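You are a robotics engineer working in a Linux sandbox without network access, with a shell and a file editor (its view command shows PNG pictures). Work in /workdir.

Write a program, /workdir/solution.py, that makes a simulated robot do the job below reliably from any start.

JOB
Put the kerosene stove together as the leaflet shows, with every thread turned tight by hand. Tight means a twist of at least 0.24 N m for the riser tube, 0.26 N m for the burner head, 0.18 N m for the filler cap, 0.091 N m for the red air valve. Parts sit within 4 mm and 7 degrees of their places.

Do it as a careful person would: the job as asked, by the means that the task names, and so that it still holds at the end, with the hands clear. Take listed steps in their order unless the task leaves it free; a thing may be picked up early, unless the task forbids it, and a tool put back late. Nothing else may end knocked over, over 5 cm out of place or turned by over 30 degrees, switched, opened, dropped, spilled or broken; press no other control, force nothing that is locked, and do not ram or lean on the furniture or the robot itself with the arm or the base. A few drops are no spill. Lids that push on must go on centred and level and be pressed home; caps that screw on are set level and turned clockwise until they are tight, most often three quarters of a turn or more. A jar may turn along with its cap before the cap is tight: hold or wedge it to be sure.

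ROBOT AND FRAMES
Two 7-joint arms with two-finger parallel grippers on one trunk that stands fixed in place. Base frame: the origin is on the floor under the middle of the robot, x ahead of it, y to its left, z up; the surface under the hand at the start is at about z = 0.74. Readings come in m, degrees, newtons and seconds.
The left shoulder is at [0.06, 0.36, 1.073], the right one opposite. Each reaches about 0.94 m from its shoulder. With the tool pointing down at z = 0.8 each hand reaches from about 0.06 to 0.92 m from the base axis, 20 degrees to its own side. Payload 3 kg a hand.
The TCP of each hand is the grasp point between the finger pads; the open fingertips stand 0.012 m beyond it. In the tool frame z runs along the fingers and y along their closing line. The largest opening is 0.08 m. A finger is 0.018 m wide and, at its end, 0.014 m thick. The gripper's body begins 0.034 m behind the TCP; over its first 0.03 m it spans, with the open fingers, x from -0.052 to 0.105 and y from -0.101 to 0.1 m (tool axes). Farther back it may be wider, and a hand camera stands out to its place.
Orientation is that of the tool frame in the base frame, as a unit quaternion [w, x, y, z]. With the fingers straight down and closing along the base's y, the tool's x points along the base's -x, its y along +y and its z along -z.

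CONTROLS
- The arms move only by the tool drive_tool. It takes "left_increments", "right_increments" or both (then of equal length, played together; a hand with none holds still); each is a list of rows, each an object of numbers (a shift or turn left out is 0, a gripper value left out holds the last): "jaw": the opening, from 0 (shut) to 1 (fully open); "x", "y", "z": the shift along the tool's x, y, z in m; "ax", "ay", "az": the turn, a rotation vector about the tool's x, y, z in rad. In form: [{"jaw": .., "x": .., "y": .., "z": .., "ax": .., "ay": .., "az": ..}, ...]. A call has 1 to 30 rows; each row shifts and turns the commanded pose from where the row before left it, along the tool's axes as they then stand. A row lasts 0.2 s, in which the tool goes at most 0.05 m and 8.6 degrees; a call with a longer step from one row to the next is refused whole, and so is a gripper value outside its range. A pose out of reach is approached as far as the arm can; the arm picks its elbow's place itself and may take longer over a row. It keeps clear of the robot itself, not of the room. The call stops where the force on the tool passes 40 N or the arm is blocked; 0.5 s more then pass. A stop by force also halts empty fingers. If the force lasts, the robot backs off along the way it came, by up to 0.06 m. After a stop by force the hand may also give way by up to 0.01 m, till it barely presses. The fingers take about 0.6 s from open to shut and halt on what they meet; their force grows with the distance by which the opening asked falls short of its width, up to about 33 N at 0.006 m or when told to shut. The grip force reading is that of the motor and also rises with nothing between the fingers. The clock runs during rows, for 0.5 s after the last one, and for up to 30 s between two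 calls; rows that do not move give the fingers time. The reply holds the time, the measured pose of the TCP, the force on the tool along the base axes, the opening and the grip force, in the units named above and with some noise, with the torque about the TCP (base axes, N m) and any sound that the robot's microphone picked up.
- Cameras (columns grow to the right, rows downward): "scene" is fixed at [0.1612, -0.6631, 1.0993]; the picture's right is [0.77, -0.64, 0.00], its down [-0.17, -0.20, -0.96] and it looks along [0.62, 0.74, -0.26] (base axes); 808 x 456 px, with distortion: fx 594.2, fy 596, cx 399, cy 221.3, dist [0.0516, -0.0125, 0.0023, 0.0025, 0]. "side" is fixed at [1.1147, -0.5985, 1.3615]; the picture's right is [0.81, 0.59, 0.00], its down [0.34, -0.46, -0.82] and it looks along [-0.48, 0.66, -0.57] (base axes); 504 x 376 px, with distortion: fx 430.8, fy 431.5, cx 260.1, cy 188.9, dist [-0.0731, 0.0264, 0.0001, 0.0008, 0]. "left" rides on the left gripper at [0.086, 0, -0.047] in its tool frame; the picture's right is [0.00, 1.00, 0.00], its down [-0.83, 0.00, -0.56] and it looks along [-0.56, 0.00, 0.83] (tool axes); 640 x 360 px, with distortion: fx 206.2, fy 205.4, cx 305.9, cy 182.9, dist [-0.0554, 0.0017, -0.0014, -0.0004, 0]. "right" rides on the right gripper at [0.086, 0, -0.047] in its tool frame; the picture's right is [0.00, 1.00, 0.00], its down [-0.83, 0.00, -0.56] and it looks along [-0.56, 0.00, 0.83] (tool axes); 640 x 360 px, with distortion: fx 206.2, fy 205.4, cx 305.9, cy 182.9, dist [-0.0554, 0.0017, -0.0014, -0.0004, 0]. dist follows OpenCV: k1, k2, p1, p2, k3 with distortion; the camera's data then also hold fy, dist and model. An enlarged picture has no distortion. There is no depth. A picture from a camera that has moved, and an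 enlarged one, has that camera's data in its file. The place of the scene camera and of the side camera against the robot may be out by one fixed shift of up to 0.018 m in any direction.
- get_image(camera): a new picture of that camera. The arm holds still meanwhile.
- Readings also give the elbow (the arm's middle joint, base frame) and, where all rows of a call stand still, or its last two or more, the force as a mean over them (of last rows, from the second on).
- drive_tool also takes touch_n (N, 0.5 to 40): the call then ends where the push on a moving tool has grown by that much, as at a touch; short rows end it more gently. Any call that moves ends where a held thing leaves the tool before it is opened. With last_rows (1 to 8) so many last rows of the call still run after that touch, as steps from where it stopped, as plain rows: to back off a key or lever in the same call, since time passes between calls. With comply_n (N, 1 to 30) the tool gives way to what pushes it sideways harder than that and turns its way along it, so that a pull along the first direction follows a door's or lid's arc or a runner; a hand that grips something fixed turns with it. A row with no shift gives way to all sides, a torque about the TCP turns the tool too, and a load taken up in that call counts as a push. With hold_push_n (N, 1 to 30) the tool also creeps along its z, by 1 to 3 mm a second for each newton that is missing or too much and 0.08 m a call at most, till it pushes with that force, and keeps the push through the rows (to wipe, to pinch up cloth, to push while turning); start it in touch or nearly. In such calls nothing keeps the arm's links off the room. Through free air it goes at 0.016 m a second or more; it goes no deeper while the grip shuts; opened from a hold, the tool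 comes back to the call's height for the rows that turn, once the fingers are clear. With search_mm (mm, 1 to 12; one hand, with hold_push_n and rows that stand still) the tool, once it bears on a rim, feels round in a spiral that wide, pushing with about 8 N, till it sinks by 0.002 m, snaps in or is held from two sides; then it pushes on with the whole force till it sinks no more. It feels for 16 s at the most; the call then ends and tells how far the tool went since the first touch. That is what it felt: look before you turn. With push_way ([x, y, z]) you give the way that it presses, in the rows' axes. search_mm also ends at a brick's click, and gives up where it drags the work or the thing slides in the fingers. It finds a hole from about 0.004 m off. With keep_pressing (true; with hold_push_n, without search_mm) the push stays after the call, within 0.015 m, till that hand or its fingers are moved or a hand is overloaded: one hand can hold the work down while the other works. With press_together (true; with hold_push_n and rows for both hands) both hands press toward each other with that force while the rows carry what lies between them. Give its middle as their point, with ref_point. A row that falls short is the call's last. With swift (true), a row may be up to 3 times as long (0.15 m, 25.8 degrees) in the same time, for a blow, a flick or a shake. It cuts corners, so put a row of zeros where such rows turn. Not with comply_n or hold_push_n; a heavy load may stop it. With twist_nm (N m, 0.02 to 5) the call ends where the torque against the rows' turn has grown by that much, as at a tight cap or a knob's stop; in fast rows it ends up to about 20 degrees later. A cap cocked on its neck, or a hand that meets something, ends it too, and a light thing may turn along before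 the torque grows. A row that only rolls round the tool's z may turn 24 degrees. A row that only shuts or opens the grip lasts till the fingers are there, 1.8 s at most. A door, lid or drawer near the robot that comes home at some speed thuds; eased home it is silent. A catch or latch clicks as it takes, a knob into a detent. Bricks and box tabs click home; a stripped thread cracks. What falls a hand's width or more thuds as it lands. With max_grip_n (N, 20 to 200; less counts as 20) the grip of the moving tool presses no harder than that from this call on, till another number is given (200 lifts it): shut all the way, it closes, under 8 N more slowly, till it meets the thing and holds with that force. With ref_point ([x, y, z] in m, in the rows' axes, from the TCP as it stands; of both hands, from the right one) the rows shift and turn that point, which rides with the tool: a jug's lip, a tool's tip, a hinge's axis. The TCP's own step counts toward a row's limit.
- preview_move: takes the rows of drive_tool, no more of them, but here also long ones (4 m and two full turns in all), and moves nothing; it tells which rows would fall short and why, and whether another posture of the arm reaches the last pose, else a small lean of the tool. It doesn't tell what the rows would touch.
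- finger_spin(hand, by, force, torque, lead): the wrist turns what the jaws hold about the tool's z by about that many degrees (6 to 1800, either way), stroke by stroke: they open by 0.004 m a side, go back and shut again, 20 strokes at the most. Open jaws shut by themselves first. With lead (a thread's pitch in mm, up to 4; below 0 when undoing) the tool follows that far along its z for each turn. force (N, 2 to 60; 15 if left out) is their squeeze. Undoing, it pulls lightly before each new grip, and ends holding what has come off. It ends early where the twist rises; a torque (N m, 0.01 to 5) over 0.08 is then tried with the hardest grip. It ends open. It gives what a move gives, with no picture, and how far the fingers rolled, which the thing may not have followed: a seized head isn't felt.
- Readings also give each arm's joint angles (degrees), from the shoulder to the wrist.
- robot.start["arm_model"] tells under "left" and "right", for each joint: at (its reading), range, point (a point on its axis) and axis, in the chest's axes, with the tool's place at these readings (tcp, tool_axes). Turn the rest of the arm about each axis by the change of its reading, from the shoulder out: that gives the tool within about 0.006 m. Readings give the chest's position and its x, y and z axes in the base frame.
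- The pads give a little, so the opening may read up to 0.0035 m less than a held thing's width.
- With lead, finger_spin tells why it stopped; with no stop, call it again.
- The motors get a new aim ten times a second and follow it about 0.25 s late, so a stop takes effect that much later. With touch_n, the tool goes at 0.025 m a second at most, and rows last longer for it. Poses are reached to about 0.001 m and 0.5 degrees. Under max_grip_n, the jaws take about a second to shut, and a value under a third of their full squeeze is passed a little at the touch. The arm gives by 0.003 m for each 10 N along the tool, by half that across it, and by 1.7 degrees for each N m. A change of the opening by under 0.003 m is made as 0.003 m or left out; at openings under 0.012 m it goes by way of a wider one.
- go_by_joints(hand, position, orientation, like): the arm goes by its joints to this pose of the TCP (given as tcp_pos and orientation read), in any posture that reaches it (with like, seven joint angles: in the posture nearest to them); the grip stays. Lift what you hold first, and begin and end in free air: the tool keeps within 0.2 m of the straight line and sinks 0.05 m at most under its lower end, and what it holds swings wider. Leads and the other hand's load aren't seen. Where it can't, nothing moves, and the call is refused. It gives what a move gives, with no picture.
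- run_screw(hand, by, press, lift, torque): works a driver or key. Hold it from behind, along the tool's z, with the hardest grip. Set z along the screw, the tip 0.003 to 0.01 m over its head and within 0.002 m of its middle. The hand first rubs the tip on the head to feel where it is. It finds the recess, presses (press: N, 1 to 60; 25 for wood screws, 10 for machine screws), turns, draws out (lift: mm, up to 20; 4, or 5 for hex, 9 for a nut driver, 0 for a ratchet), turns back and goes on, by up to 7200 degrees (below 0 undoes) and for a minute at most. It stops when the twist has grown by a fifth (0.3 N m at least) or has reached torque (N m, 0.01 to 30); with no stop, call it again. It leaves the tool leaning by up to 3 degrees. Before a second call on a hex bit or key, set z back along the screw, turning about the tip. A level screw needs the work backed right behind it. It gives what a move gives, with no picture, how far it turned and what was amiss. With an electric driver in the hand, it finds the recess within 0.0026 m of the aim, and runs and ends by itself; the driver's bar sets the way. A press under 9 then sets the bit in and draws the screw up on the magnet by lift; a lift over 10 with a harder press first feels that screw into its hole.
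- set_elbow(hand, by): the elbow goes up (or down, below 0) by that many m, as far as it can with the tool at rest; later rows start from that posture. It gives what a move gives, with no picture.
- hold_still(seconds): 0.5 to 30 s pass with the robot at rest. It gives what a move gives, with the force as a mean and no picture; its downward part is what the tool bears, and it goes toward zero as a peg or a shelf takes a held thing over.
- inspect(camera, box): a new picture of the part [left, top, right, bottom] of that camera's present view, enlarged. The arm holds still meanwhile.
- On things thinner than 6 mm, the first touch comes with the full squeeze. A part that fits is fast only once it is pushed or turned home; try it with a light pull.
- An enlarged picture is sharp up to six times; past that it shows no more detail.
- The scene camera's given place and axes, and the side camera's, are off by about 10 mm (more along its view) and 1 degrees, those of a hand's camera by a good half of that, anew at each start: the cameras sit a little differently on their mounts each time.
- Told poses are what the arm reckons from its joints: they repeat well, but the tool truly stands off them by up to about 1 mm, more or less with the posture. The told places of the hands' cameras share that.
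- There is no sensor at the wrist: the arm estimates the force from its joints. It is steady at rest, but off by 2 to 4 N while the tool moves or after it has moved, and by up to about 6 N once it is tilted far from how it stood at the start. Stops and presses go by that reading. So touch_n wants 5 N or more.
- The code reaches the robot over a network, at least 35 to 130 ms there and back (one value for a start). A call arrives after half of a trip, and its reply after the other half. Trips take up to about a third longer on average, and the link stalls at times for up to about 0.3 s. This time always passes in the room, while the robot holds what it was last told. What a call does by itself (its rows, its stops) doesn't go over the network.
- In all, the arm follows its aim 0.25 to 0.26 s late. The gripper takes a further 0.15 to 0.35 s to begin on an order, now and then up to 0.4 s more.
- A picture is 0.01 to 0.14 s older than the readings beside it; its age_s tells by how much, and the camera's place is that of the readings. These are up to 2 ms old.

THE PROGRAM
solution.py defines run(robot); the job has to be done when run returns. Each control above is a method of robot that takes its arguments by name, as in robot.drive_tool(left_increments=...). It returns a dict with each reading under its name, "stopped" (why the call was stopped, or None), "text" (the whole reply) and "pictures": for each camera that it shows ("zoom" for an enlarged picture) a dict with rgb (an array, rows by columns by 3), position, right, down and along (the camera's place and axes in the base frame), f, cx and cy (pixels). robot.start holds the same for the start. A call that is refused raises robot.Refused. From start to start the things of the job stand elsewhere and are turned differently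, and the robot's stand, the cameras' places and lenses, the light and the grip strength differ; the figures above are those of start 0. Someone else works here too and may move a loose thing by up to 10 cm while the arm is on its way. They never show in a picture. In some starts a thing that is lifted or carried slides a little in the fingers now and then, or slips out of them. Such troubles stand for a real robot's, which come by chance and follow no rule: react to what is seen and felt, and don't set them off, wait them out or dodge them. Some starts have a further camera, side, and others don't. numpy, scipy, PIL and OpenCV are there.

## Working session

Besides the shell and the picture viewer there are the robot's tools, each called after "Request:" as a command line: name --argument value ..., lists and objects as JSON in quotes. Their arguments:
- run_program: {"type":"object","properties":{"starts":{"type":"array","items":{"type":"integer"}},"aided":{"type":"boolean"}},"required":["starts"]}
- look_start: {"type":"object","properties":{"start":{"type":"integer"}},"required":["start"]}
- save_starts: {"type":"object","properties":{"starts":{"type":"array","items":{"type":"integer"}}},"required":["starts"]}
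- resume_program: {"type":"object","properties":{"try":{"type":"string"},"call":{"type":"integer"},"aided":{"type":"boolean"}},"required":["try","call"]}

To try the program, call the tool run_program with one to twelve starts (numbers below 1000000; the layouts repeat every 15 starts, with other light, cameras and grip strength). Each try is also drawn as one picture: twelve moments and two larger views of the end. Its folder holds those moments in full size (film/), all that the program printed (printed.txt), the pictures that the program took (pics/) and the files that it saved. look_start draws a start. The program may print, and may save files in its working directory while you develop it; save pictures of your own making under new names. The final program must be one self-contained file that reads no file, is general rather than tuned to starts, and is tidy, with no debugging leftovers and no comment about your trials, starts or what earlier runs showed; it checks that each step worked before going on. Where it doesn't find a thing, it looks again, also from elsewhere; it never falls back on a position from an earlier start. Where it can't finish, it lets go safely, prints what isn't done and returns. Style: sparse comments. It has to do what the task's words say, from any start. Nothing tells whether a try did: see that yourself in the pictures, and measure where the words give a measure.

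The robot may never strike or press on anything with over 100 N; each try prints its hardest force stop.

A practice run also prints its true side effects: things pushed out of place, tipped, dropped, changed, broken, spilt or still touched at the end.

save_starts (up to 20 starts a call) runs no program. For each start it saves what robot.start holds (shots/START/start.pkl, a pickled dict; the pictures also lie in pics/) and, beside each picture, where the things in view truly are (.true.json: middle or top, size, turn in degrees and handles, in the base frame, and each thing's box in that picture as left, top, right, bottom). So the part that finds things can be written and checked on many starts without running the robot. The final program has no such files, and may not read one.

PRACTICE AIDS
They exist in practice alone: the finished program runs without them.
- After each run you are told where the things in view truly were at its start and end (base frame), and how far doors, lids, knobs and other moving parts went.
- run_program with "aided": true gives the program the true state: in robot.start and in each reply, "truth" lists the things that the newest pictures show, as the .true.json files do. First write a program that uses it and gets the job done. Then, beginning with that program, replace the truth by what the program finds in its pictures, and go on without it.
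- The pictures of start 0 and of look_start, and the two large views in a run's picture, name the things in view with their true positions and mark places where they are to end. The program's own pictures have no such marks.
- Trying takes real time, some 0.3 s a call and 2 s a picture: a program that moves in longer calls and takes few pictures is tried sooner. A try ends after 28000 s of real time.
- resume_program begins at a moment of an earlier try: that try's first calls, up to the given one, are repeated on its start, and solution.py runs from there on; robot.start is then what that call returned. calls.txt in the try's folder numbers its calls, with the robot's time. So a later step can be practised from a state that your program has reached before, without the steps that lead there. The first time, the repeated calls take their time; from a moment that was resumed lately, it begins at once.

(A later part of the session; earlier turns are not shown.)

```bash
cd /workdir && cat src/f_arm.py src/g_world.py
```

```text
# ---------------------------------------------------------------- driving one arm

FULL_OPENING = 0.08


class Mishap(Exception):
    """A step did not go as planned and has to be thought out again."""


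class Slip(Mishap):
    """The held thing has got away from the fingers."""


def rows_to(start, goal, length, turn=7 * DEG, about=np.zeros(3)):
    """Rows from start to goal. The point `about` (tool frame) goes straight."""
    w = rotvec(start[:3, :3].T @ goal[:3, :3])
    count = int(max((norm(apply(goal - start, about)) + norm(np.cross(w, about))) / length, norm(w) / turn)) + 1
    path = between(start, goal, count, about)
    return [dict(zip(('x', 'y', 'z', 'ax', 'ay', 'az'), map(float, [*(inv(p) @ q)[:3, 3], *w / count])))
            for p, q in zip(path, path[1:])]


def pause(count):
    return [{'x': 0.0}] * count


class Arm:
    def __init__(self, robot, readings, side):
        self.robot, self.readings, self.side = robot, readings, side
        chest = pose(readings['chest position'], np.array(readings['chest axes']).T)
        self.chain = Chain(readings['arm_model'][side], chest)
        self.lens = readings['pictures'][side]
        self.mount, self.still = MOUNT, False
        self.table_tone = np.array([4.6, -0.29, -0.03])
        self.offset = np.zeros(3)  # from the told place of the tool to the one that its pictures give

    def call(self, control, **arguments):
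        try:
            reply = getattr(self.robot, control)(**arguments)
        except self.robot.Refused as refusal:
            raise Mishap(f'{control} was refused: {refusal}') from None
        self.readings.update(reply)
        self.still = control in ('get_image', 'inspect')
        return reply

    def read(self, name):
        return np.array(self.readings[f'{self.side}_{name}'], float)

    @property
    def T(self):
        return pose(self.read('tcp_pos') + self.offset, Rotation.from_quat(np.roll(self.read('orientation'), -1)).as_matrix())

    @property
    def q(self):
        return self.read('joint angles') * DEG

    @property
    def opening(self):
        return float(self.read('opening'))

    def drive(self, rows, **options):
        """Plays the rows; returns why they were stopped, if they were."""
        for k in range(0, len(rows), 30):
            stopped = self.call('drive_tool', **{f'{self.side}_increments': rows[k:k + 30]}, **options)['stopped']
            if stopped:
                return stopped
        return None

    def move(self, goal, length=0.03, turn=7 * DEG, about=np.zeros(3), wait=0, **options):
        return self.drive(rows_to(self.T, goal, length, turn, about) + pause(wait), **options)

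    def rest(self):
        if not self.still:
            self.drive(pause(3))

    def settle(self, goal, tolerance=0.3 * MM, about=np.zeros(3)):
        """Corrects the pose until the point `about` is where it should be."""
        for _ in range(4):
            if norm(apply(self.T, about) - apply(goal, about)) < tolerance and norm(rotvec(self.T[:3, :3].T @ goal[:3, :3])) < DEG:
                break
            self.move(goal, 0.01, about=about, wait=2)

    def go(self, goal, q):
        quaternion = np.roll(Rotation.from_matrix(goal[:3, :3]).as_quat(), 1)
        try:
            return self.call('go_by_joints', hand=self.side, position=(goal[:3, 3] - self.offset).tolist(),
                             orientation=quaternion.tolist(), like=(q / DEG).tolist())['stopped']
        except Mishap as refusal:
            dbg('REFUSED', refusal)  #D
            way = self.chain.forward(np.linspace(self.q, q, 5))[0]
            return self.drive([row for a, b in zip(way, way[1:]) for row in rows_to(a, b, 0.03)])

    def jaw(self, opening, **options):
        self.drive([{'jaw': float(np.clip(opening / FULL_OPENING, 0, 1))}], **options)

    def picture(self, points=None, margin=0.0):
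        """The whole view, or the part of it round the points."""
        if points is None:
            return self.view(self.call('get_image', camera=self.side)['pictures'][self.side])
        whole = View(self.lens, self.mount)
        whole.T = self.T @ self.mount
        pixels = np.clip(whole.project(points), 0, whole.size)
        span = np.ptp(pixels, axis=0) + 2 * margin / whole.pixel_size(np.mean(points, 0))
        size = whole.size * np.clip((span / whole.size).max(), 1 / 6, 1)
        corner = np.clip((pixels.min(0) + pixels.max(0) - size) / 2, 0, whole.size - size)
        box = [*map(float, corner), *map(float, corner + size)]
        return self.view(self.call('inspect', camera=self.side, box=box)['pictures']['zoom'])

    def view(self, picture):
        view = View(picture, self.mount)
        self.offset = view.tool[:3, 3] - self.read('tcp_pos')
        view.blinds = [(hand_in_view(round(self.opening, 4)), view.tool)]
        if 'dist' in picture and np.any(picture['dist']):
            teal = (view.tones[..., 1] < -0.16) & (np.abs(view.tones[..., 2] + 0.03) < 0.15)
            if teal.mean() > 0.08:
                self.table_tone = np.median(view.tones[teal], 0)
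        view.table_tone = self.table_tone
        return view

    def calibrate(self):
        """Finds how the camera sits on the hand, from pictures of the fingers."""
        self.mount = MOUNT
        for opening, reach, sides in ((0.04, 12 * MM, [0]), (FULL_OPENING, 2 * MM, [-1, 1])):
            self.jaw(opening)
            self.drive(pause(2))
            model = fingers(opening)
            views = [self.picture(apply(self.T, model.cloud[model.cloud[:, 1] * s >= 0]), reach + 2 * MM) for s in sides]
            for view in views:
                view.T, view.blinds = self.mount, []
            F, quality = locate(views, model, [EYE], np.array([1, 1, 2]) * reach, [reach] * 3 + [1.2 * DEG] * 3,
                                axes=MOUNT[:3, :3], tries=5)
            self.mount = inv(F) @ self.mount
        dbg('calibrated', self.side, round(quality, 2), (self.mount - MOUNT)[:3, 3] / MM, rotvec(self.mount[:3, :3] @ MOUNT[:3, :3].T) / DEG)  #D
        if quality < 0.3:
            self.move(turned(shifted(self.T, EZ * 0.03), EZ * 25 * DEG, self.T[:3, 3]))
            raise Mishap(f'the {self.side} fingers are not to be made out')


# ---------------------------------------------------------------- what is on the table

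LIKELY, SURE = 1.15, 1.45  # how well a picture has to match a thing


def leaning(T):
    """The poses that a leg may have with its foot in a hole of the block."""
    return [pose(T[:3, 3], rot(w)) for w in grid([7.6 * DEG, 7.6 * DEG, 0], 1.5 * DEG)]


class Thing:
    """`grips`: the stretches of its axis where the pads may hold it, as (from, to, width) in mm and, for a thing
    that is not round, the turn of the grip in degrees and its x and y."""

    def __init__(self, name, model, *grips, topples=True):
        self.name, self.model, self.grips = name, model, grips
        self.rests = sorted(model.rests, key=lambda T: -T[2, 2]) if topples else [EYE]
        self.local = None  # its pose in the room or, where it has one, on its base
        self.base = None
        self.certainty = 0.0
        self.failures = collections.Counter()  # by hand and kind of grasp

    @property
    def T(self):
        if self.base is None:
            return self.local
        return None if self.base.T is None else self.base.T @ self.local

    @T.setter
    def T(self, T):
        self.local = T if self.base is None else inv(self.base.T) @ T

    @property
    def fitted(self):
        return self.base is not None and self.base.model is TANK

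    def attach(self, base):
        T, self.base = self.T, base
        self.T = T

    def doubts(self, arm, grasps):
        return np.array([0.6 * self.failures[arm.side, g.kind] for g in grasps])

    def rolled(self, poses):
        """The valve rolls on its hub until a wing dips to the table. Its pose is kept as if the wings were level."""
        rolls = (0, -8, 8, -16, 16) if self.model is VALVE else (0,)
        return [T @ spin(a * DEG) for T in poses for a in rolls]

    def at_rest(self, T):
        """The pose with the roll taken out that a lying thing may have about its axis."""
        if abs(T[2, 2]) > 0.5:
            return T
        return T @ spin(wrap(heading(T[2, :2]) - np.pi / 2, np.pi))

    @property
    def middle(self):
        return apply(self.T, self.model.centre)

    @property
    def upright(self):
        return self.T[2, 2] > np.cos(12 * DEG)


class World:
    def __init__(self):
        self.tank = Thing('tank', TANK, *((78.8, 88.8, 28, a, 0, 0) for a in range(0, 180, 15)), topples=False)
        self.strainer = Thing('strainer', STRAINER, (14, 23, 21))
        self.filler_cap = Thing('filler cap', FILLER_CAP, (0, 22.5, 32.7))
        self.valve = Thing('air valve', VALVE, (0, 9, 11.6, 0, 0, 0), (8.8, 13, 27.7, 90, 0, 0))
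        self.valve.rests = self.valve.rests[:3:2]  # it doesn't stay on the edge of a wing
        self.plunger = Thing('plunger', PLUNGER, (52.2, 61.8, 18.9), (32, 40.1, 24))
        self.riser = Thing('riser tube', RISER, (0.7, 26.2, 25.8))
        self.cup = Thing('spirit cup', SPIRIT_CUP, (0, 12, 50.2))
        self.burner = Thing('burner head', BURNER, (33, 42.5, 47.1), (30, 33, 58.2), (44, 48.5, 31))
        self.inner_cap = Thing('inner flame cap', INNER_CAP, (0, 13.6, 21))
        self.outer_cap = Thing('outer flame cap', OUTER_CAP, (0, 25.4, 39.4))
        self.guard = Thing('wind guard', WIND_GUARD, (0, 33.3, 57.4))
        self.guard.rests = self.guard.rests[:2]  # it looks the same upside down
        self.legs = [Thing(f'leg {k + 1}', LEG, (70, 146, 9.2)) for k in range(3)]
        self.ring = Thing('pan ring', PAN_RING, *((0, 9.6, 18.8, a, 0, 69.1) for a in range(30, 390, 60)))
        self.block = Thing('block', BLOCK, *((6, 26.5, 60, 0, x, 0) for x in (35, 60, 85, 110)), topples=False)
        self.leaflet = Thing('leaflet', LEAFLET, topples=False)
        self.things = [self.leaflet, self.block, self.tank, self.strainer, self.filler_cap, self.valve, self.plunger, self.riser,
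                       self.cup, self.burner, self.inner_cap, self.outer_cap, self.guard, *self.legs, self.ring]
        for leg, slot in zip(self.legs, SLOTS):
            leg.base, leg.local = self.block, slot
        self.top = np.zeros((0, 2))  # outline of the table's top, as far as it has been seen
        self.leaflet_views, self.leaflet_votes = [], 0.0

    def known(self, *skip):
        return [t for t in self.things if t.T is not None and t not in skip]

    def missing(self):
        return [t for t in self.things if t.local is None]

    def doubtful(self):
        return [t for t in self.things[1:] if t.local is None or not t.base and t.certainty < SURE]

    def solids(self, *skip):
        return [(t.model, t.T) for t in self.known(*skip)]

    def cloud(self, *skip):
        return np.concatenate([np.zeros((0, 3))] + [apply(T, model.cloud) for model, T in self.solids(*skip)])

    def stove(self, *skip):
        """The tank and the parts on it as one model."""
        parts = [t for t in self.things if t.fitted and t not in skip]
        return Model(*TANK.solids, *(s.moved(t.local) for t in parts for s in t.model.solids), folds=1) if parts else TANK

    def group(self, *things):
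        """The things with all that stands on them."""
        return [t for t in self.things if t in things or t.base in things]

    def inset(self, points):
        """How far the points are inside the table's edges."""
        planes = ConvexHull(self.top).equations
        return -(np.asarray(points)[..., :2] @ planes[:, :2].T + planes[:, 2]).max(-1)

    def forget(self, thing):
        thing.base = thing.local = None

    def table_in(self, view):
        """Masks of a whole picture: the bare table, and all within its outline."""
        table = view.likeness('table') > 0.25
        _, labels, stats, _ = cv2.connectedComponentsWithStats(cv2.erode(np.uint8(table), np.ones((3, 3), np.uint8)))
        sure = np.isin(labels, 1 + np.flatnonzero(stats[1:, cv2.CC_STAT_AREA] > 2500))
        if not sure.any():
            return table, sure
        rim = cv2.convexHull(np.int32(np.argwhere(sure)[:, ::-1]))[:, 0]
        seen = view.on_level(rim, TABLE)[:, :2]
        self.top = np.r_[self.top, seen[norm(seen - view.eye[:2]) < 0.7]]
        return table, cv2.fillConvexPoly(np.zeros(table.shape, np.uint8), rim, 1) > 0

    def find_leaflet(self, view):
        """Adds the picture to the evidence for where the leaflet leans: paper on the board, table at its foot."""
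        table, area = self.table_in(view)
        free = ~grown(covered(view, view.blinds), 3)
        paper = (view.likeness('paper') * area - 1.5 * table) * free
        board = np.array([(s * 0.19, y, s * 0.265) for s in (0.02, 0.06, 0.12, 0.2, 0.3, 0.45) for y in np.linspace(-0.2, 0.2, 11)])
        foot = board[:11] * EY - 0.008 * EX
        places, yaws = grid([0.12, 0.4, 0], 0.01) + [1.0, 0, TABLE], np.arange(-33, 34, 3) * DEG
        self.leaflet_views.append(view)
        self.leaflet_votes += np.array([lookup(view, paper, apply(spin(a), board) + places[:, None]).sum(1)
                                        + 2 * lookup(view, table * free, apply(spin(a), foot) + places[:, None]).sum(1) for a in yaws])
        a, p = np.unravel_index(self.leaflet_votes.argmax(), self.leaflet_votes.shape)
        if self.leaflet_votes[a, p] > 28:
            slack = [0.01, 0.01, 1e-4, 1e-4, 1e-4, 0.04]
            self.leaflet.T = refine(self.leaflet_views, LEAFLET, pose(places[p]) @ spin(yaws[a]), slack, widths=(4, 3, 2, 1.3))[0]
        dbg('leaflet', self.leaflet_votes[a, p], places[p], yaws[a] / DEG, self.leaflet.T is not None and (self.leaflet.T[:3, 3] / MM, heading(self.leaflet.T[:3, 0]) / DEG))  #D

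    def find_legs(self, view):
        """Looks for missing legs in their holes in the block."""
        for leg, slot in zip(self.legs, SLOTS):
            if leg.local is None and self.block.T is not None and norm(self.block.middle - view.eye) < 0.45:
                T, edges = locate([view], LEG, leaning(self.block.T @ slot), [2 * MM, 2 * MM, 0], [2 * MM] * 3 + [0.03] * 3, self.solids())
                dbg('slot', leg.name, round(edges, 2))  #D
                if edges > 0.3:
                    leg.base, leg.T = self.block, T

    def blobs(self, view):
        """Patches of a whole picture that are neither table nor a known thing, largest first."""
        table, area = self.table_in(view)
        strange = area & ~table & ~grown(covered(view, self.solids() + view.blinds, 2), 4)
        count, labels = cv2.connectedComponents(cv2.morphologyEx(np.uint8(strange), cv2.MORPH_OPEN, np.ones((3, 3), np.uint8)))
        out = []
        for k in range(1, count):
            points = view.on_level(np.argwhere(labels == k)[:, ::-1], TABLE + 0.01)
            middle = np.median(points, 0)
            size = len(points) * view.pixel_size(middle) ** 2
            if size > 70 * MM ** 2 and norm(middle - view.eye) < 0.62:
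                out.append((size, points))
        return [points for _, points in sorted(out, key=lambda b: -b[0])]

    def recognise(self, view, blob, things):
        """Which of the things the blob is: a list of (certainty, thing, pose), best first."""
        others = self.solids()
        known = covered(view, others + view.blinds, 4) > 0
        near = np.zeros(known.shape, np.uint8)
        for pixel in np.round(view.project(blob[::len(blob) // 3000 + 1])).astype(int):
            cv2.circle(near, tuple(map(int, pixel)), int(5 * MM / view.pixel_size(blob.mean(0))) + 2, 1, -1)
        odd = (1 - view.likeness('table')) * near * ~known
        gains = {p: view.likeness(p) * odd for p in PAINTS}
        total = max(odd.sum(), 1.0)
        models = {thing: self.stove() if thing is self.tank else thing.model for thing in things}
        rough = [(*self.match_colours(view, blob, model, rest, gains, known), thing, model) for thing, model in models.items()
                 if max(gains[s.paint].sum() for s in model.solids) > 0.15 * total for rest in thing.rests]
        rough.sort(key=lambda r: -r[0])
        out = []
        for gain, guesses, thing, model in rough[:6]:
            if gain > max(0.45 * rough[0][0], 0):
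                reach, tilt = max(4 * MM, 0.07 * model.radius), (0.05 if thing is self.tank else 0.015)
                slack = [reach, reach, 1.5 * MM, tilt, tilt, 0.15]
                T, edges = locate([view], model, thing.rolled(guesses), [reach, reach, 0], slack, others)
                if thing is self.tank:
                    T, edges = best_third(view, model, T, slack, others)
                share, colours = colour_fit(view, model, T, others)
                points, _, area = sample(view, model, T)
                explains = min(lookup(view, odd, points).sum() * area / total, 1.0)
                if edges > 0.25 and colours > 0.4 and share > 0.45:
                    out.append((edges + 0.5 * colours + 0.7 * explains + 0.06 * (T[2, 2] > 0.9), thing, thing.at_rest(T)))
        return sorted(out, key=lambda r: -r[0])

    @staticmethod
    def match_colours(view, blob, model, rest, gains, known):
        """Slides the model over the blob at all turns. Returns the best gain and the poses that come near it."""
        period = 2 * np.pi if abs(rest[2, 2]) < 0.99 else 2 * np.pi / model.folds if model.folds else 0
        rest = shifted(rest, -apply(rest, model.centre) * [1, 1, 0])
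        spread = view.on_level(view.project(blob), TABLE + apply(rest, model.centre)[2])
        low, high = np.percentile(spread, [1, 99], axis=0)
        step = max(model.radius / 3.5, norm(high - low) / 25)
        found = []
        for yaw in np.arange(0, period, 12 * DEG) if period else [0.0]:
            T = pose([*(low + high)[:2] / 2, TABLE]) @ spin(yaw) @ rest
            points, paints, area = sample(view, model, T, 120)
            best, gain = np.zeros(3), 0.0
            for shifts in grid([*((high - low)[:2] / 2 + step), 0], step), grid([step, step, 0], step / 3.01):
                moved = points + (best + shifts)[:, None]
                scores = sum(lookup(view, gains[p], moved[:, paints == p]).sum(1) for p in set(paints))
                scores = area * (scores - 0.35 * (~lookup(view, known, moved, True)).sum(1))
                best, gain = best + shifts[scores.argmax()], scores.max()
            found.append((gain, shifted(T, best)))
        best = max(gain for gain, _ in found)
        finer = np.arange(-5, 6, 2) * DEG if model.radius > 0.06 and period else [0.0]
        return best, [turned(T, EZ * a, apply(T, model.centre)) for gain, T in found if gain >= best - 0.2 * abs(best) for a in finer]

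    def learn(self, view, blob):
        """Names the blob if it can. A better match takes a name over from a worse one."""
        loose = [t for t in self.things[1:] if not t.base and (t.T is None or t not in (self.tank, self.block, *self.legs))]
        for certainty, thing, T in self.recognise(view, blob, loose)[:1]:
            if certainty > (LIKELY if thing.T is None else thing.certainty):
                thing.T, thing.certainty = T, certainty
                return thing
        return None
```

```bash
cd /workdir && cat src/h_plan.py
```

```text
# ---------------------------------------------------------------- choosing grasps and ways

TURNS = np.arange(24) * 15 * DEG
PAD_MIDDLE, PAD_HALF = 3.2 * MM, 7.8 * MM
STAND_OFF = 0.07
BERTHS = np.array([1, 2.5, 4.5, 9, 16, 26]) * MM
HAND = ((slice(0, 6), 4 * MM, 0), (slice(6, 11), 10 * MM, 2), (slice(11, 13), 14 * MM, 3))  # boxes, spacing of points, berth
MARGINS = np.concatenate([[BERTHS[berth]] * (boxes.stop - boxes.start) for boxes, _, berth in HAND])

Grasp = collections.namedtuple('Grasp', 'cost G width pitch kind')
Transfer = collections.namedtuple('Transfer', 'cost arm grasp source goal pick place', defaults=[None] * 6)
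NO_TRANSFER = Transfer(np.inf)


def ajar(width):
    return min(width + 12 * MM, FULL_OPENING)


def backing(T):
    """The way in which the open hand comes to a pose and leaves it."""
    return unit(EZ - T[..., :3, 2])


def over_table(tools, opening):
    """How far the hand is above the table, beyond its margins."""
    boxes, up = hand_boxes(opening), tools[..., 2, :3]
    lowest = up @ boxes.mean(2).T - np.abs(up) @ np.ptp(boxes, axis=2).T / 2
    return tools[..., 2, 3] - TABLE + (lowest - MARGINS).min(-1)


@functools.lru_cache(32)
def hand_points(opening):
    return [np.concatenate([block('grey', *box).cloud(step) for box in hand_boxes(opening)[boxes] / MM]) for boxes, step, _ in HAND]


class Relief:
    """Height maps of the table with what is on it, widened by each of the berths."""
    CELL, CORNER, SHAPE = 2 * MM, (0.3, -0.9), (500, 900)

    def __init__(self, cloud):
        heights = np.full(self.SHAPE, TABLE, np.float32)
        np.maximum.at(heights.reshape(-1), self.cells(*cloud.T[:2]), cloud[:, 2].astype(np.float32))
        heights = cv2.morphologyEx(heights, cv2.MORPH_CLOSE, np.ones((7, 7), np.uint8))
        self.maps = [cv2.dilate(heights, disc(round(b / self.CELL))).ravel() + np.float32(b) for b in BERTHS]

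    def cells(self, x, y):
        i, j = (np.clip(((v - c) / self.CELL).astype(np.int32), 0, n - 1) for v, c, n in zip((x, y), self.CORNER, self.SHAPE))
        return i * self.SHAPE[1] + j

    def gaps(self, poses, points, berths):
        """For each berth and pose, the least height of the points over the map."""
        x, y, z = np.float32(poses[:, :3]).transpose(1, 0, 2) @ np.float32(np.c_[points, np.ones(len(points))].T)
        cells = self.cells(x, y)
        return np.array([(z - self.maps[b][cells]).min(1) for b in berths])

    def hand_gap(self, tools, opening, berth=0):
        return np.min([self.gaps(tools, points, [max(least, berth)])[0]
                       for points, (*_, least) in zip(hand_points(round(opening, 3)), HAND)], 0)

    def crowding(self, tools, opening):
        """A cost for how near the hand is to things; infinite where it touches."""
        cost = np.zeros(len(tools))
        for points, (*_, least) in zip(hand_points(round(opening, 3)), HAND):
            gaps = self.gaps(tools, points, range(least, least + 3))
            cost += np.where(gaps[0] < 0, np.inf, [0.3, 0.12] @ np.clip(-gaps[1:] / (3 * MM), 0, 1))
        return cost

    def forearm_gap(self, points, berth=4):
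        return (points[..., 2] - self.maps[berth][self.cells(points[..., 0], points[..., 1])]).min(-1)


@functools.lru_cache(None)
def grasps(model, grips):
    """Ways to hold a thing, best first. G is the tool's pose in the thing's frame."""
    out = []
    for rank, (low, high, width, *place) in enumerate(grips):
        frame = spin(place[0] * DEG) @ pose([place[1] * MM, place[2] * MM, 0]) if place else EYE
        cloud = apply(inv(frame), model.cloud)
        boxes = hand_boxes(width * MM + 1.6 * MM) + np.r_[[0.5 * MM] * 6, MARGINS[6:]][:, None, None] * [-1, 1]
        line = np.linspace(low, high, int(high - low) * 2) * MM
        most = {TANK: 10, BLOCK: 30, PAN_RING: 40}.get(model, 180)
        for pitch, e, h in itertools.product(np.arange(-most, most + 1, 10) * DEG, np.array([0, 3, -3, 5, -5, 7, -7, 8.6, -8.6]) * MM,
                                             np.arange(high + 8, max(low - 4, high - 32), -1.5) * MM):
            if e and not 25 * DEG < abs(pitch) < 155 * DEG:
                continue
            G = pose([e, 0, h], aimed(0, pitch))
            reach = np.abs((line[:, None] * EZ - G[:3, 3]) @ G[:3, :3]).max(1)
            length = (reach < PAD_HALF).sum() * 0.5
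            G = G @ lift(-PAD_MIDDLE)
            if length < min(4, 0.7 * (high - low)):
                continue
            x, y, z = apply(inv(G), cloud).T
            if not any(((x > x0) & (x < x1) & (y > y0) & (y < y1) & (z > z0) & (z < z1)).any() for (x0, x1), (y0, y1), (z0, z1) in boxes):
                by_wings = model is VALVE and rank  # only upright fingers get down to the wings of the lying valve
                lean = 2.5 * abs(abs(pitch) - 85 * DEG) + (pitch > 0) if by_wings else abs(pitch)
                _, aside, ahead = apply(inv(G @ MOUNT), -0.04 * EZ)
                unseen = abs(aside) > 0.88 * ahead or model is LEG and pitch < -50 * DEG  # the seat, by the hand's camera
                cost = (4 / length + 0.5 * (reach.min() / PAD_HALF) ** 2 + lean + 25 * abs(e) + 0.3 * rank * (not place)
                        + 3 * abs(h - high * MM) + 3 * unseen)
                out += [Grasp(cost, frame @ spin(a) @ G, width * MM, pitch, (rank, a, pitch)) for a in (0, np.pi)[:1 + bool(place)]]
    return sorted(out, key=lambda g: g.cost)


class Site:
    """Poses of a thing, to be taken from or put at. `way`: the direction in which it leaves them;
    `lean`: how far the hand may lean there."""

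    def __init__(self, poses, relief, way=EZ, costs=0.0, lean=63 * DEG):
        self.poses, self.relief, self.way, self.lean = np.array(poses), relief, way, lean
        self.costs = costs + np.zeros(len(poses))
        self.rated = {}

    def off_table(self, some):
        """For each grasp and pose, whether the hand points down and clears the table."""
        tools, widths = self.poses @ np.array([g.G for g in some])[:, None], np.array([g.width for g in some])
        out = tools[..., 2, 2] < -np.cos(self.lean)
        for width in set(widths):
            out[widths == width] &= over_table(tools[widths == width], ajar(width)) > 0.7 * MM
        return out

    def rate(self, arm, some):
        """For each grasp and pose, the cost of the arm's holding the thing there, and its posture."""
        new = [g for g in some if (arm, id(g)) not in self.rated]
        if new:
            tools = self.poses @ np.array([g.G for g in new])[:, None]
            costs = np.where(self.off_table(new) & arm.chain.may_reach(tools), self.costs, np.inf)
            for g, T, cost in zip(new, tools, costs):
                k = np.flatnonzero(np.isfinite(cost))
                cost[k] += self.relief.crowding(T[k], ajar(g.width))
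                for ways in (backing(T), np.tile(self.way, (len(T), 1)))[:1 + (self.way[2] < 0.99)]:
                    for back in (0.025, STAND_OFF):
                        k = np.flatnonzero(np.isfinite(cost))
                        cost[k[self.relief.hand_gap(shifted(T[k], back * ways[k]), ajar(g.width)) < 0]] = np.inf
            q, free = np.zeros((*costs.shape, 7)), np.isfinite(costs)
            if free.any():
                q[free], ok = arm.chain.solve(tools[free])
                q_off, off = arm.chain.follow(shifted(tools[free], 0.04 * self.way), q[free], 8)
                forearm = np.concatenate([arm.chain.forearm(q[free]), arm.chain.forearm(q_off)], 1)
                ok &= off & (self.relief.forearm_gap(forearm) > 0)
                close = self.relief.forearm_gap(forearm, 5) < 0
                costs[free] += np.where(ok, 0.5 * arm.chain.strain(q[free]) + 0.6 * close, np.inf)
            self.rated.update({(arm, id(g)): rating for g, rating in zip(new, zip(costs, q))})
        return [np.array(column) for column in zip(*(self.rated[arm, id(g)] for g in some))]


def spun(thing, T):
    """The poses in which a thing looks just as it does in T."""
    if thing.model.folds:
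        return [T]
    return [T @ spin(heading(T[2, :2]) * (abs(T[2, 2]) < 0.95) + a) for a in TURNS]


def shortlist(thing, *sites):
    """Of each kind of grasp that clears the table at the sites, the best one and the shallowest one."""
    kinds, some = collections.defaultdict(list), grasps(thing.model, thing.grips)
    for site in sites:
        some = list(itertools.compress(some, site.off_table(some).any(1))) if some else []
    for g in some:
        kinds[g.kind].append(g)
    depth = lambda g: g.G[:3, 3] @ g.G[:3, 2] + 4 * MM * g.cost
    return list({id(g): g for kind in kinds.values() for g in (kind[0], min(kind, key=depth))}.values())


def transfers(arms, thing, source, goal=None):
    """For each of the source's poses, the cheapest way to take the thing from there to the goal; NO_TRANSFER if none."""
    best, listed = [NO_TRANSFER] * len(source.poses), shortlist(thing, source, goal or source)
    for arm in arms if listed else ():
        some = list(itertools.compress(listed, np.isfinite(source.rate(arm, listed)[0]).any(1)))
        if some:
            (picks, q_pick), (places, q_place) = source.rate(arm, some), (goal or source).rate(arm, some)
            costs = picks + ([g.cost for g in some] + places.min(1) + thing.doubts(arm, some))[:, None]
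            for i, k in enumerate(costs.argmin(0)):
                j = places[k].argmin()
                if costs[k, i] < best[i].cost:
                    best[i] = Transfer(costs[k, i], arm, some[k], source.poses[i], (goal or source).poses[j], q_pick[k, i], q_place[k, j])
    return best


def cheapest(options):
    """The option of the least cost, or None."""
    return min((o for o in options if o and np.isfinite(o.cost)), key=lambda o: o.cost, default=None)


def room_for(transfer):
    """Points that the hand and the forearm pass in taking a thing."""
    T = transfer.source @ transfer.grasp.G
    points = np.concatenate([apply(T, np.concatenate(hand_points(ajar(transfer.grasp.width)))),
                             transfer.arm.chain.forearm(transfer.pick[None])[0]])
    return underside(np.concatenate([points + backing(T) * back for back in (0, 0.025, STAND_OFF)]))


def underside(points):
    points = points[points[:, 2].argsort()]
    return points[np.unique(np.round(points[:, :2] / (7 * MM)), axis=0, return_index=True)[1]]


def resting(thing, rest, spot, tilt=0.0):
    """Poses in which the thing stands at the spot, or from which it drops into that rest; in pairs that look alike."""
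    poses = [rot(EX * tilt) @ rest[:3, :3] @ rot(EZ * (a + (not thing.model.folds) * np.pi / 2)) for a in (0, np.pi)]
    poses = [pose(-R @ thing.model.centre * [1, 1, 0] - EZ * (thing.model.cloud @ R[2]).min(), R) for R in poses]
    return [pose(spot) @ spin(a) @ T for a in TURNS for T in poses]


def way_gaps(arm, a, b, relief, load, berth):
    """The least gap at each point of the way from posture a to b. `load`: points of what the hand holds."""
    count = int(np.abs((b - a) * [1, 1, 1, 1, 0.5, 0.5, 0.25]).max() / (0.6 * DEG)) + 2
    q = np.linspace(a, b, count)
    tools = arm.chain.forward(q)[0]
    return np.min([relief.hand_gap(tools, arm.opening, berth), relief.gaps(tools, load, [berth])[0],
                   relief.forearm_gap(arm.chain.forearm(q))], 0)


def raised(arm, q, level, relief, load):
    """A posture about over q at that level, with a free way between them; q itself if there is none."""
    T = arm.chain.forward(q[None])[0][0]
    inward = unit((arm.chain.shoulder - T[:3, 3]) * [1, 1, 0])
    asides = [inward * d for d in (0, 0.02, 0.05, 0.09)] + [bearing(a) * 0.04 for a in TURNS[::3]]
    goals = np.array([shifted(T, EZ * (level - T[2, 3]) + aside) for aside in asides])
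    found, ok = arm.chain.follow(goals, np.tile(q, (len(goals), 1)))
    for top in found[ok]:
        gaps = way_gaps(arm, q, top, relief, load, 0)
        if gaps.min() > min(gaps[0] - 2 * MM, 0):
            return top
    return q


def route(arm, q, relief, load):
    """Postures that lead to q: up, across and down, no higher than need be."""
    level = arm.chain.forward(np.array([arm.q, q]))[0][:, 2, 3].max()
    for berth, rise in itertools.product((4, 2), (0, 0.025, 0.05, 0.08, 0.12, 0.17, 0.23, 0.3)):
        a, b = (raised(arm, end, level + rise, relief, load) for end in (arm.q, q))
        if way_gaps(arm, a, b, relief, load, berth).min() > 0:
            return [a, b, q]
    raise Mishap('there is no free way for the arm')
```

```bash
cd /workdir && cat src/i_cell.py
```

```text
# ---------------------------------------------------------------- looking, taking and carrying

LOOKOUTS = [  # hand, place of the tool, yaw and pitch in degrees
    ('left', (0.70, 0.40, 1.09), 0, -10), ('left', (0.68, 0.13, 1.09), 0, -10),
    ('right', (0.68, -0.13, 1.09), 0, -10), ('right', (0.70, -0.40, 1.09), 0, -10),
    ('right', (0.80, -0.28, 1.06), 90, -10), ('right', (0.74, -0.06, 1.07), 180, -20), ('right', (0.58, -0.25, 1.0), 0, -10),
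    ('right', (0.72, -0.55, 1.04), 0, 0), ('right', (0.72, -0.05, 1.06), 60, 0),
    ('left', (0.80, 0.28, 1.06), -90, -10), ('left', (0.74, 0.06, 1.07), 180, -20), ('left', (0.58, 0.25, 1.0), 0, -10),
    ('left', (0.72, 0.58, 1.04), 0, 0), ('left', (0.72, 0.05, 1.06), -60, 0),
]


class Cell:
    """Both arms and the table. One arm works at a time, the other one waits beside the robot."""

    def __init__(self, robot):
        self.world = World()
        readings = dict(robot.start)
        self.arms = {side: Arm(robot, readings, side) for side in ('left', 'right')}
        self.out = set(self.arms.values())
        self.arm = self.arms['left']
        self.unseen = set()  # things that were looked for from everywhere in vain
        self.held = None  # the thing in the working hand
        self.grasp, self.grip, self.width = None, EYE, 0.0  # the planned grasp, the thing's pose in the tool, the opening

    def use(self, arm):
        for other in self.out - {arm}:
            self.arm = other
            self.park()
        self.arm = arm
        self.out.add(arm)

    def park(self):
        goal = pose([0.36, 0.55 * np.sign(self.arm.chain.shoulder[1]), 1.08], aimed(0))
        self.travel(self.arm.chain.solve([goal])[0][0])
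        self.out.discard(self.arm)

    def travel(self, q):
        arm = self.arm
        load = apply(self.grip, self.held.model.cloud) if self.held else np.zeros((1, 3))
        for stop in route(arm, q, Relief(self.world.cloud(self.held)), load):
            start = arm.q
            count = int(np.ceil(np.abs((stop - start) * [1, 1, 1, 1, 1, 1, 0.25]).max() / (40 * DEG) - 0.005))
            postures = np.linspace(start, stop, count + 1)[1:]
            for posture, T in zip(postures, arm.chain.forward(postures)[0]):
                self.check(arm.go(T, posture))

    def reach(self, goal, near):
        """Travels to the pose or, at the end of the arm's reach, nearly there; in a posture like `near`."""
        inward = unit((self.arm.chain.shoulder - goal[:3, 3]) * [1, 1, 0])
        q, ok = self.arm.chain.follow(np.array([shifted(goal, inward * d * MM) for d in (0, 4, 8, 15)]), np.tile(near, (4, 1)))
        if not ok.any():
            raise Mishap('a pose is out of reach')
        self.travel(q[ok.argmax()])

    def check(self, stopped):
        thing = self.held
        if thing and self.arm.opening < self.width - min(4 * MM, self.width / 2):
            self.arm.drive(pause(4))
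            self.width = self.arm.opening
            dbg('slipped', thing.name, self.width / MM)  #D
            if self.width > 1.2 * MM:
                raise Slip(f'the {thing.name} has turned in the fingers')
            self.held = None
            self.world.forget(thing)
            raise Slip(f'the {thing.name} slipped out of the fingers')
        if stopped:
            raise Mishap(f'the arm was stopped: {stopped}')

    def move(self, goal, length=0.03, **options):
        self.check(self.arm.move(goal, length, **options))

    def picture(self, points=None, margin=0.0):
        self.arm.rest()
        view = self.arm.picture(points, margin)
        self.check(None)
        if self.held:
            self.held.T = view.tool @ self.grip
        return view

    def portrait(self, thing, margin=6 * MM):
        return self.picture(apply(thing.T, thing.model.corners), margin)

    def glance(self):
        """Takes a whole picture, forgets what is no longer where it was and names what is new."""
        world, view = self.world, self.picture()
        if world.leaflet.T is None or len(world.leaflet_views) < 4:
            world.find_leaflet(view)
        table = 1 - grown(view.likeness('table') < 0.3, 1)
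        for thing in world.known(self.held, world.leaflet, *world.legs):
            if not thing.base and norm(thing.middle - view.eye) < 0.42:
                points = sample(view, thing.model, thing.T, 100)[0]
                seen = view.inside(view.project(points)) & ~hidden(points, view.eye, world.solids(thing) + view.blinds)
                bare = 0.75 if thing.model.radius < 0.05 else 0.25
                if seen.sum() > max(0.5 * len(seen), 10) and lookup(view, table, points[seen]).mean() > bare:
                    dbg('gone', thing.name, view=(view, [(thing.model, thing.T)], []))  #D
                    world.forget(thing)
        world.find_legs(view)
        tried = []
        while world.doubtful() and len(tried) < 25:
            blob = next((b for b in world.blobs(view) if all(norm(b.mean(0) - p) > 6 * MM for p in tried)), None)
            if blob is None:
                break
            tried.append(blob.mean(0))
            thing = world.learn(self.picture(blob, 0.015 + 0.15 * norm(np.ptp(blob, axis=0))), blob)
            dbg('blob', blob.mean(0)[:2] / MM, len(blob), thing and (thing.name, round(thing.certainty, 2), thing.middle / MM, round(np.arccos(thing.T[2, 2]) / DEG)))  #D
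        return view

    def survey(self, wanted, at_least=0):
        """Looks at the table from one place after another until all is found. Only the wanted things have to be."""
        lookouts = LOOKOUTS if at_least else sorted(LOOKOUTS, key=lambda lookout: lookout[0] != self.arm.side)
        for k, (side, place, yaw, pitch) in enumerate(lookouts):
            if k >= at_least and all(t.T is not None for t in wanted) and self.unseen.issuperset(self.world.missing()):
                return
            arm = self.arms[side]
            q, ok = arm.chain.solve([pose(place, aimed(yaw * DEG, pitch * DEG))])
            if ok[0] and (arm is self.arm or not self.held):
                self.use(arm)
                self.travel(q[0])
                if not self.held and arm.opening < 0.07:
                    arm.jaw(FULL_OPENING)
                self.glance()
        self.unseen = set(self.world.missing())
        for thing in wanted:
            if thing.T is None:
                raise Mishap(f'the {thing.name} is not to be seen')

    def look_at(self, points, *skip):
        """Takes an empty hand to where its camera has a clear view of the points."""
        relief, others = Relief(self.world.cloud()), self.world.solids(*skip)
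        tools = np.array([pose(points.mean(0) + EZ * height, aimed(a)) for height in (0.09, 0.14, 0.21) for a in TURNS])
        costs = [3 * hidden(points, apply(T, MOUNT[:3, 3]), others).mean() + 5 * T[2, 3] for T in tools]
        costs += np.where(relief.hand_gap(tools, FULL_OPENING, 3) > 0, 0, np.inf) + 0.5 * (tools[:, :3, 0] @ self.arm.T[:3, 0] > 0.7)
        options = []
        for arm in self.arms.values():
            q, ok = arm.chain.solve(tools)
            total = np.where(ok & (relief.forearm_gap(arm.chain.forearm(q)) > 0), costs + arm.chain.strain(q), np.inf)
            options.append(Transfer(total.min() + 0.3 * (arm is not self.arm), arm, pick=q[total.argmin()]))
        best = cheapest(options)
        if not best:
            raise Mishap('there is no place to look from')
        self.use(best.arm)
        self.travel(best.pick)
        self.arm.jaw(FULL_OPENING)

    def measure(self, thing, view):
        """Fits a thing that stands by itself to a close picture. False if it is not there."""
        others, model = self.world.solids(thing), thing.model
        tilt = 0.02 if thing in (self.world.tank, *self.world.legs) else 0.004 if thing.upright else 0.015
        guesses = [turned(thing.T, EZ * a * DEG, thing.middle) for a in ((0, -3, 3) if model.folds or not thing.upright else (0,))]
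        guesses = leaning(thing.T) if thing.base is self.world.block else thing.rolled(guesses)
        T, edges = locate([view], model, guesses, [7 * MM, 7 * MM, 0], [6 * MM, 6 * MM, 1 * MM, tilt, tilt, 0.1], others)
        colours = colour_fit(view, model, T, others)[1]
        dbg('measure', thing.name, round(edges, 2), round(colours, 2), (apply(T, model.centre) - thing.middle) / MM, T[:3, 3] / MM, view=(view, [(model, T)], others))  #D
        if edges < 0.22 or colours < 0.3:
            return False
        thing.T = T if model.folds and abs(T[2, 2]) > 0.5 else spun_like(T, thing.T)
        thing.certainty = max(thing.certainty, edges + 0.5 * colours + 0.6)
        return True

    def look_again(self, thing):
        if not self.measure(thing, self.portrait(thing, 10 * MM)):
            self.world.forget(thing.base or thing)
            self.world.forget(thing)
            raise Mishap(f'the {thing.name} is not where it should be')

    def take(self, thing, transfer):
        """Looks at the thing from close by and grips it."""
        arm, grasp, world = transfer.arm, transfer.grasp, self.world
        dbg('take', thing.name, arm.side, round(transfer.cost, 2), 'pitch', round(grasp.pitch / DEG), grasp.G[:3, 3] / MM, 'lean', round(np.arccos(-(transfer.source @ grasp.G)[2, 2]) / DEG), round(np.arccos(-(transfer.goal @ grasp.G)[2, 2]) / DEG), 'goal', transfer.goal[:3, 3] / MM, round(np.arccos(transfer.goal[2, 2]) / DEG))  #D
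        self.use(arm)
        thing.T = transfer.source
        goal = thing.T @ grasp.G
        self.reach(shifted(goal, backing(goal) * STAND_OFF), transfer.pick)
        arm.jaw(ajar(grasp.width))
        before = {t: t.middle for t in world.known()}
        self.glance()
        if any(t.T is None or norm(t.middle - p) > 0.012 for t, p in before.items()):
            raise Mishap('something on the table has moved')
        self.look_again(thing)
        goal = thing.T @ grasp.G
        thing.failures[arm.side, grasp.kind] += 1
        self.close_on(thing, grasp, shifted(goal, EZ * max(-over_table(goal, arm.opening), 0)))
        thing.failures[arm.side, grasp.kind] -= 1
        thing.attach(None)
        self.held, self.grasp, self.width = thing, grasp, arm.opening
        self.grip = inv(arm.T) @ thing.T
        self.grip = shifted(self.grip, -EY * (self.grip @ grasp.G @ lift(PAD_MIDDLE))[1, 3])

    def close_on(self, thing, grasp, goal):
        arm, near = self.arm, shifted(goal, backing(goal) * 0.028)
        self.move(near, 0.02)
        arm.settle(near, 0.8 * MM)
        arm.move(goal, 4 * MM, touch_n=7)
        dbg('at grasp', (arm.T - goal)[:3, 3] / MM, arm.read('ft_force'))  #D
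        if norm((arm.T - goal)[:3, 3]) > 3 * MM:
            arm.move(shifted(goal, backing(goal) * STAND_OFF))
            raise Mishap(f'the fingers met something beside the {thing.name}')
        arm.settle(goal, 0.6 * MM)
        if thing.model is VALVE and over_table(goal, arm.opening) < 4 * MM:
            self.feel_table()
        arm.jaw(0)
        dbg('gripped', round(arm.opening / MM, 1), round(grasp.width / MM, 1), arm.read('grip_force'), arm.read('ft_force'))  #D
        if not -4 * MM < arm.opening - grasp.width < 2.5 * MM:
            self.let_go(grasp.width)
            raise Mishap(f'the grip on the {thing.name} failed')

    def feel_table(self):
        """Brings the fingertips down to just over the table."""
        arm = self.arm
        arm.move(shifted(arm.T, -EZ * (over_table(arm.T, arm.opening) + 4.5 * MM)), 0.5 * MM, touch_n=5)
        arm.drive(pause(2))
        dbg('table', round(over_table(arm.T, arm.opening) / MM + 1, 1), arm.read('ft_force'))  #D

    def let_go(self, width, way=None):
        arm = self.arm
        if self.held:
            self.held.T, self.held = arm.T @ self.grip, None
        arm.jaw(min(width + 4 * MM, FULL_OPENING))
        arm.jaw(ajar(width))
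        arm.move(shifted(arm.T, (backing(arm.T) if way is None else way) * STAND_OFF), 0.015)

    def measure_grip(self):
        """Fits the held thing to a picture: it may have slid in the fingers."""
        thing, model = self.held, self.held.model
        thing.T = self.arm.T @ self.grip
        views = [self.portrait(thing, 8 * MM)]
        if model is LEG:
            views.append(self.picture(apply(thing.T, [0 * EZ, 0.02 * EZ]), 0.015))
        others, tool = self.world.solids(thing), views[0].tool
        slack, pads = [2 * MM, 0.5 * MM, 2 * MM, 0.01, 0.03, 0.01], apply(tool, EZ * PAD_MIDDLE)
        if model is VALVE:  # too small to tell its distance by its size
            T, edges = locate(views, model, thing.rolled([thing.T]), [3 * MM, 0, 0], [*slack[:2], 0.06 * MM, *slack[3:]], others, tool[:3, :3])
        else:
            T, edges = locate(views, model, [thing.T], [2 * MM, 0, 2 * MM], slack, others, tool[:3, :3])
        swung = [turned(thing.T, tool[:3, 1] * a, pads) for a in np.arange(-8, 9) * min(4 * DEG, 2.5 * MM / model.radius)]
        far, far_edges = locate(views, model, thing.rolled(swung), [9 * MM, 0, 9 * MM], slack, others, tool[:3, :3])
        near_edges = edges  #D
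        if far_edges > edges + 0.06:
            T, edges = far, far_edges
        T = spun_like(T, thing.T) if model is VALVE else T
        grip = inv(tool) @ T
        dbg('in hand', thing.name, round(near_edges, 2), round(far_edges, 2), (grip - self.grip)[:3, 3] / MM, rotvec(grip[:3, :3] @ self.grip[:3, :3].T) / DEG, view=(views[0], [(model, T)], others))  #D
        if edges < 0.2:
            raise Mishap(f'the {thing.name} is not to be made out in the hand')
        thing.T, self.grip = T, grip

    def set_down(self, goal, near):
        """Carries the held thing to a pose on the table and leaves it there."""
        arm, thing = self.arm, self.held
        self.reach(shifted(goal @ inv(self.grip), EZ * 0.03), near)
        with contextlib.suppress(Mishap):
            self.measure_grip()
        self.check(None)
        goal = goal @ inv(self.grip)
        lowest = min(apply(goal @ self.grip, thing.model.cloud)[:, 2].min() - TABLE, over_table(goal, ajar(self.width)))
        self.move(shifted(goal, EZ * (5 * MM - lowest)), 0.01)
        arm.move(shifted(goal, EZ * (-1.5 * MM - lowest)), 1.5 * MM, touch_n=5)
        dbg('set down', round((arm.T - goal)[2, 3] / MM + lowest / MM, 1), arm.read('ft_force'))  #D
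        self.let_go(self.grasp.width)
        rest = min(thing.rests, key=lambda T: abs(np.arccos(T[2, 2]) - np.arccos(thing.T[2, 2])))
        up = unit(thing.T[2, :3] * [1, 1, 0] if abs(rest[2, 2]) < 0.99 else EX) * norm(rest[2, :2]) + EZ * rest[2, 2]
        T = turned(thing.T, swing(thing.T[:3, :3] @ up, EZ), thing.T[:3, 3])
        thing.T = pose([*T[:2, 3], TABLE + rest[2, 3]], T[:3, :3])
        self.look_again(thing)

    def drag(self, thing, transfer):
        """Moves the tank or the block just over the table's top."""
        arm, clearance = transfer.arm, (3 if thing is self.world.tank else 1) * MM
        self.take(thing, transfer)
        sunk = TABLE - apply(thing.T, thing.model.cloud)[:, 2].min()
        try:
            for up in [shifted(arm.T, EZ * (clearance + sunk))] * 3:
                self.move(up, 2 * MM, wait=2)
            dbg('lifted', sunk / MM, (arm.T - up)[2, 3] / MM, arm.read('ft_force'))  #D
            goal = transfer.goal @ inv(self.grip)
            self.move(shifted(goal, EZ * clearance), 5 * MM, turn=2 * DEG, touch_n=18)
            dbg('dragged', (arm.T - goal)[:3, 3] / MM, arm.read('ft_force'))  #D
        finally:
            if self.held:
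                arm.move(shifted(arm.T, -EZ * (clearance + 3 * MM)), 1.5 * MM, touch_n=12)
                self.let_go(transfer.grasp.width)
        thing.T = levelled(thing.T)
        self.look_again(thing)
```

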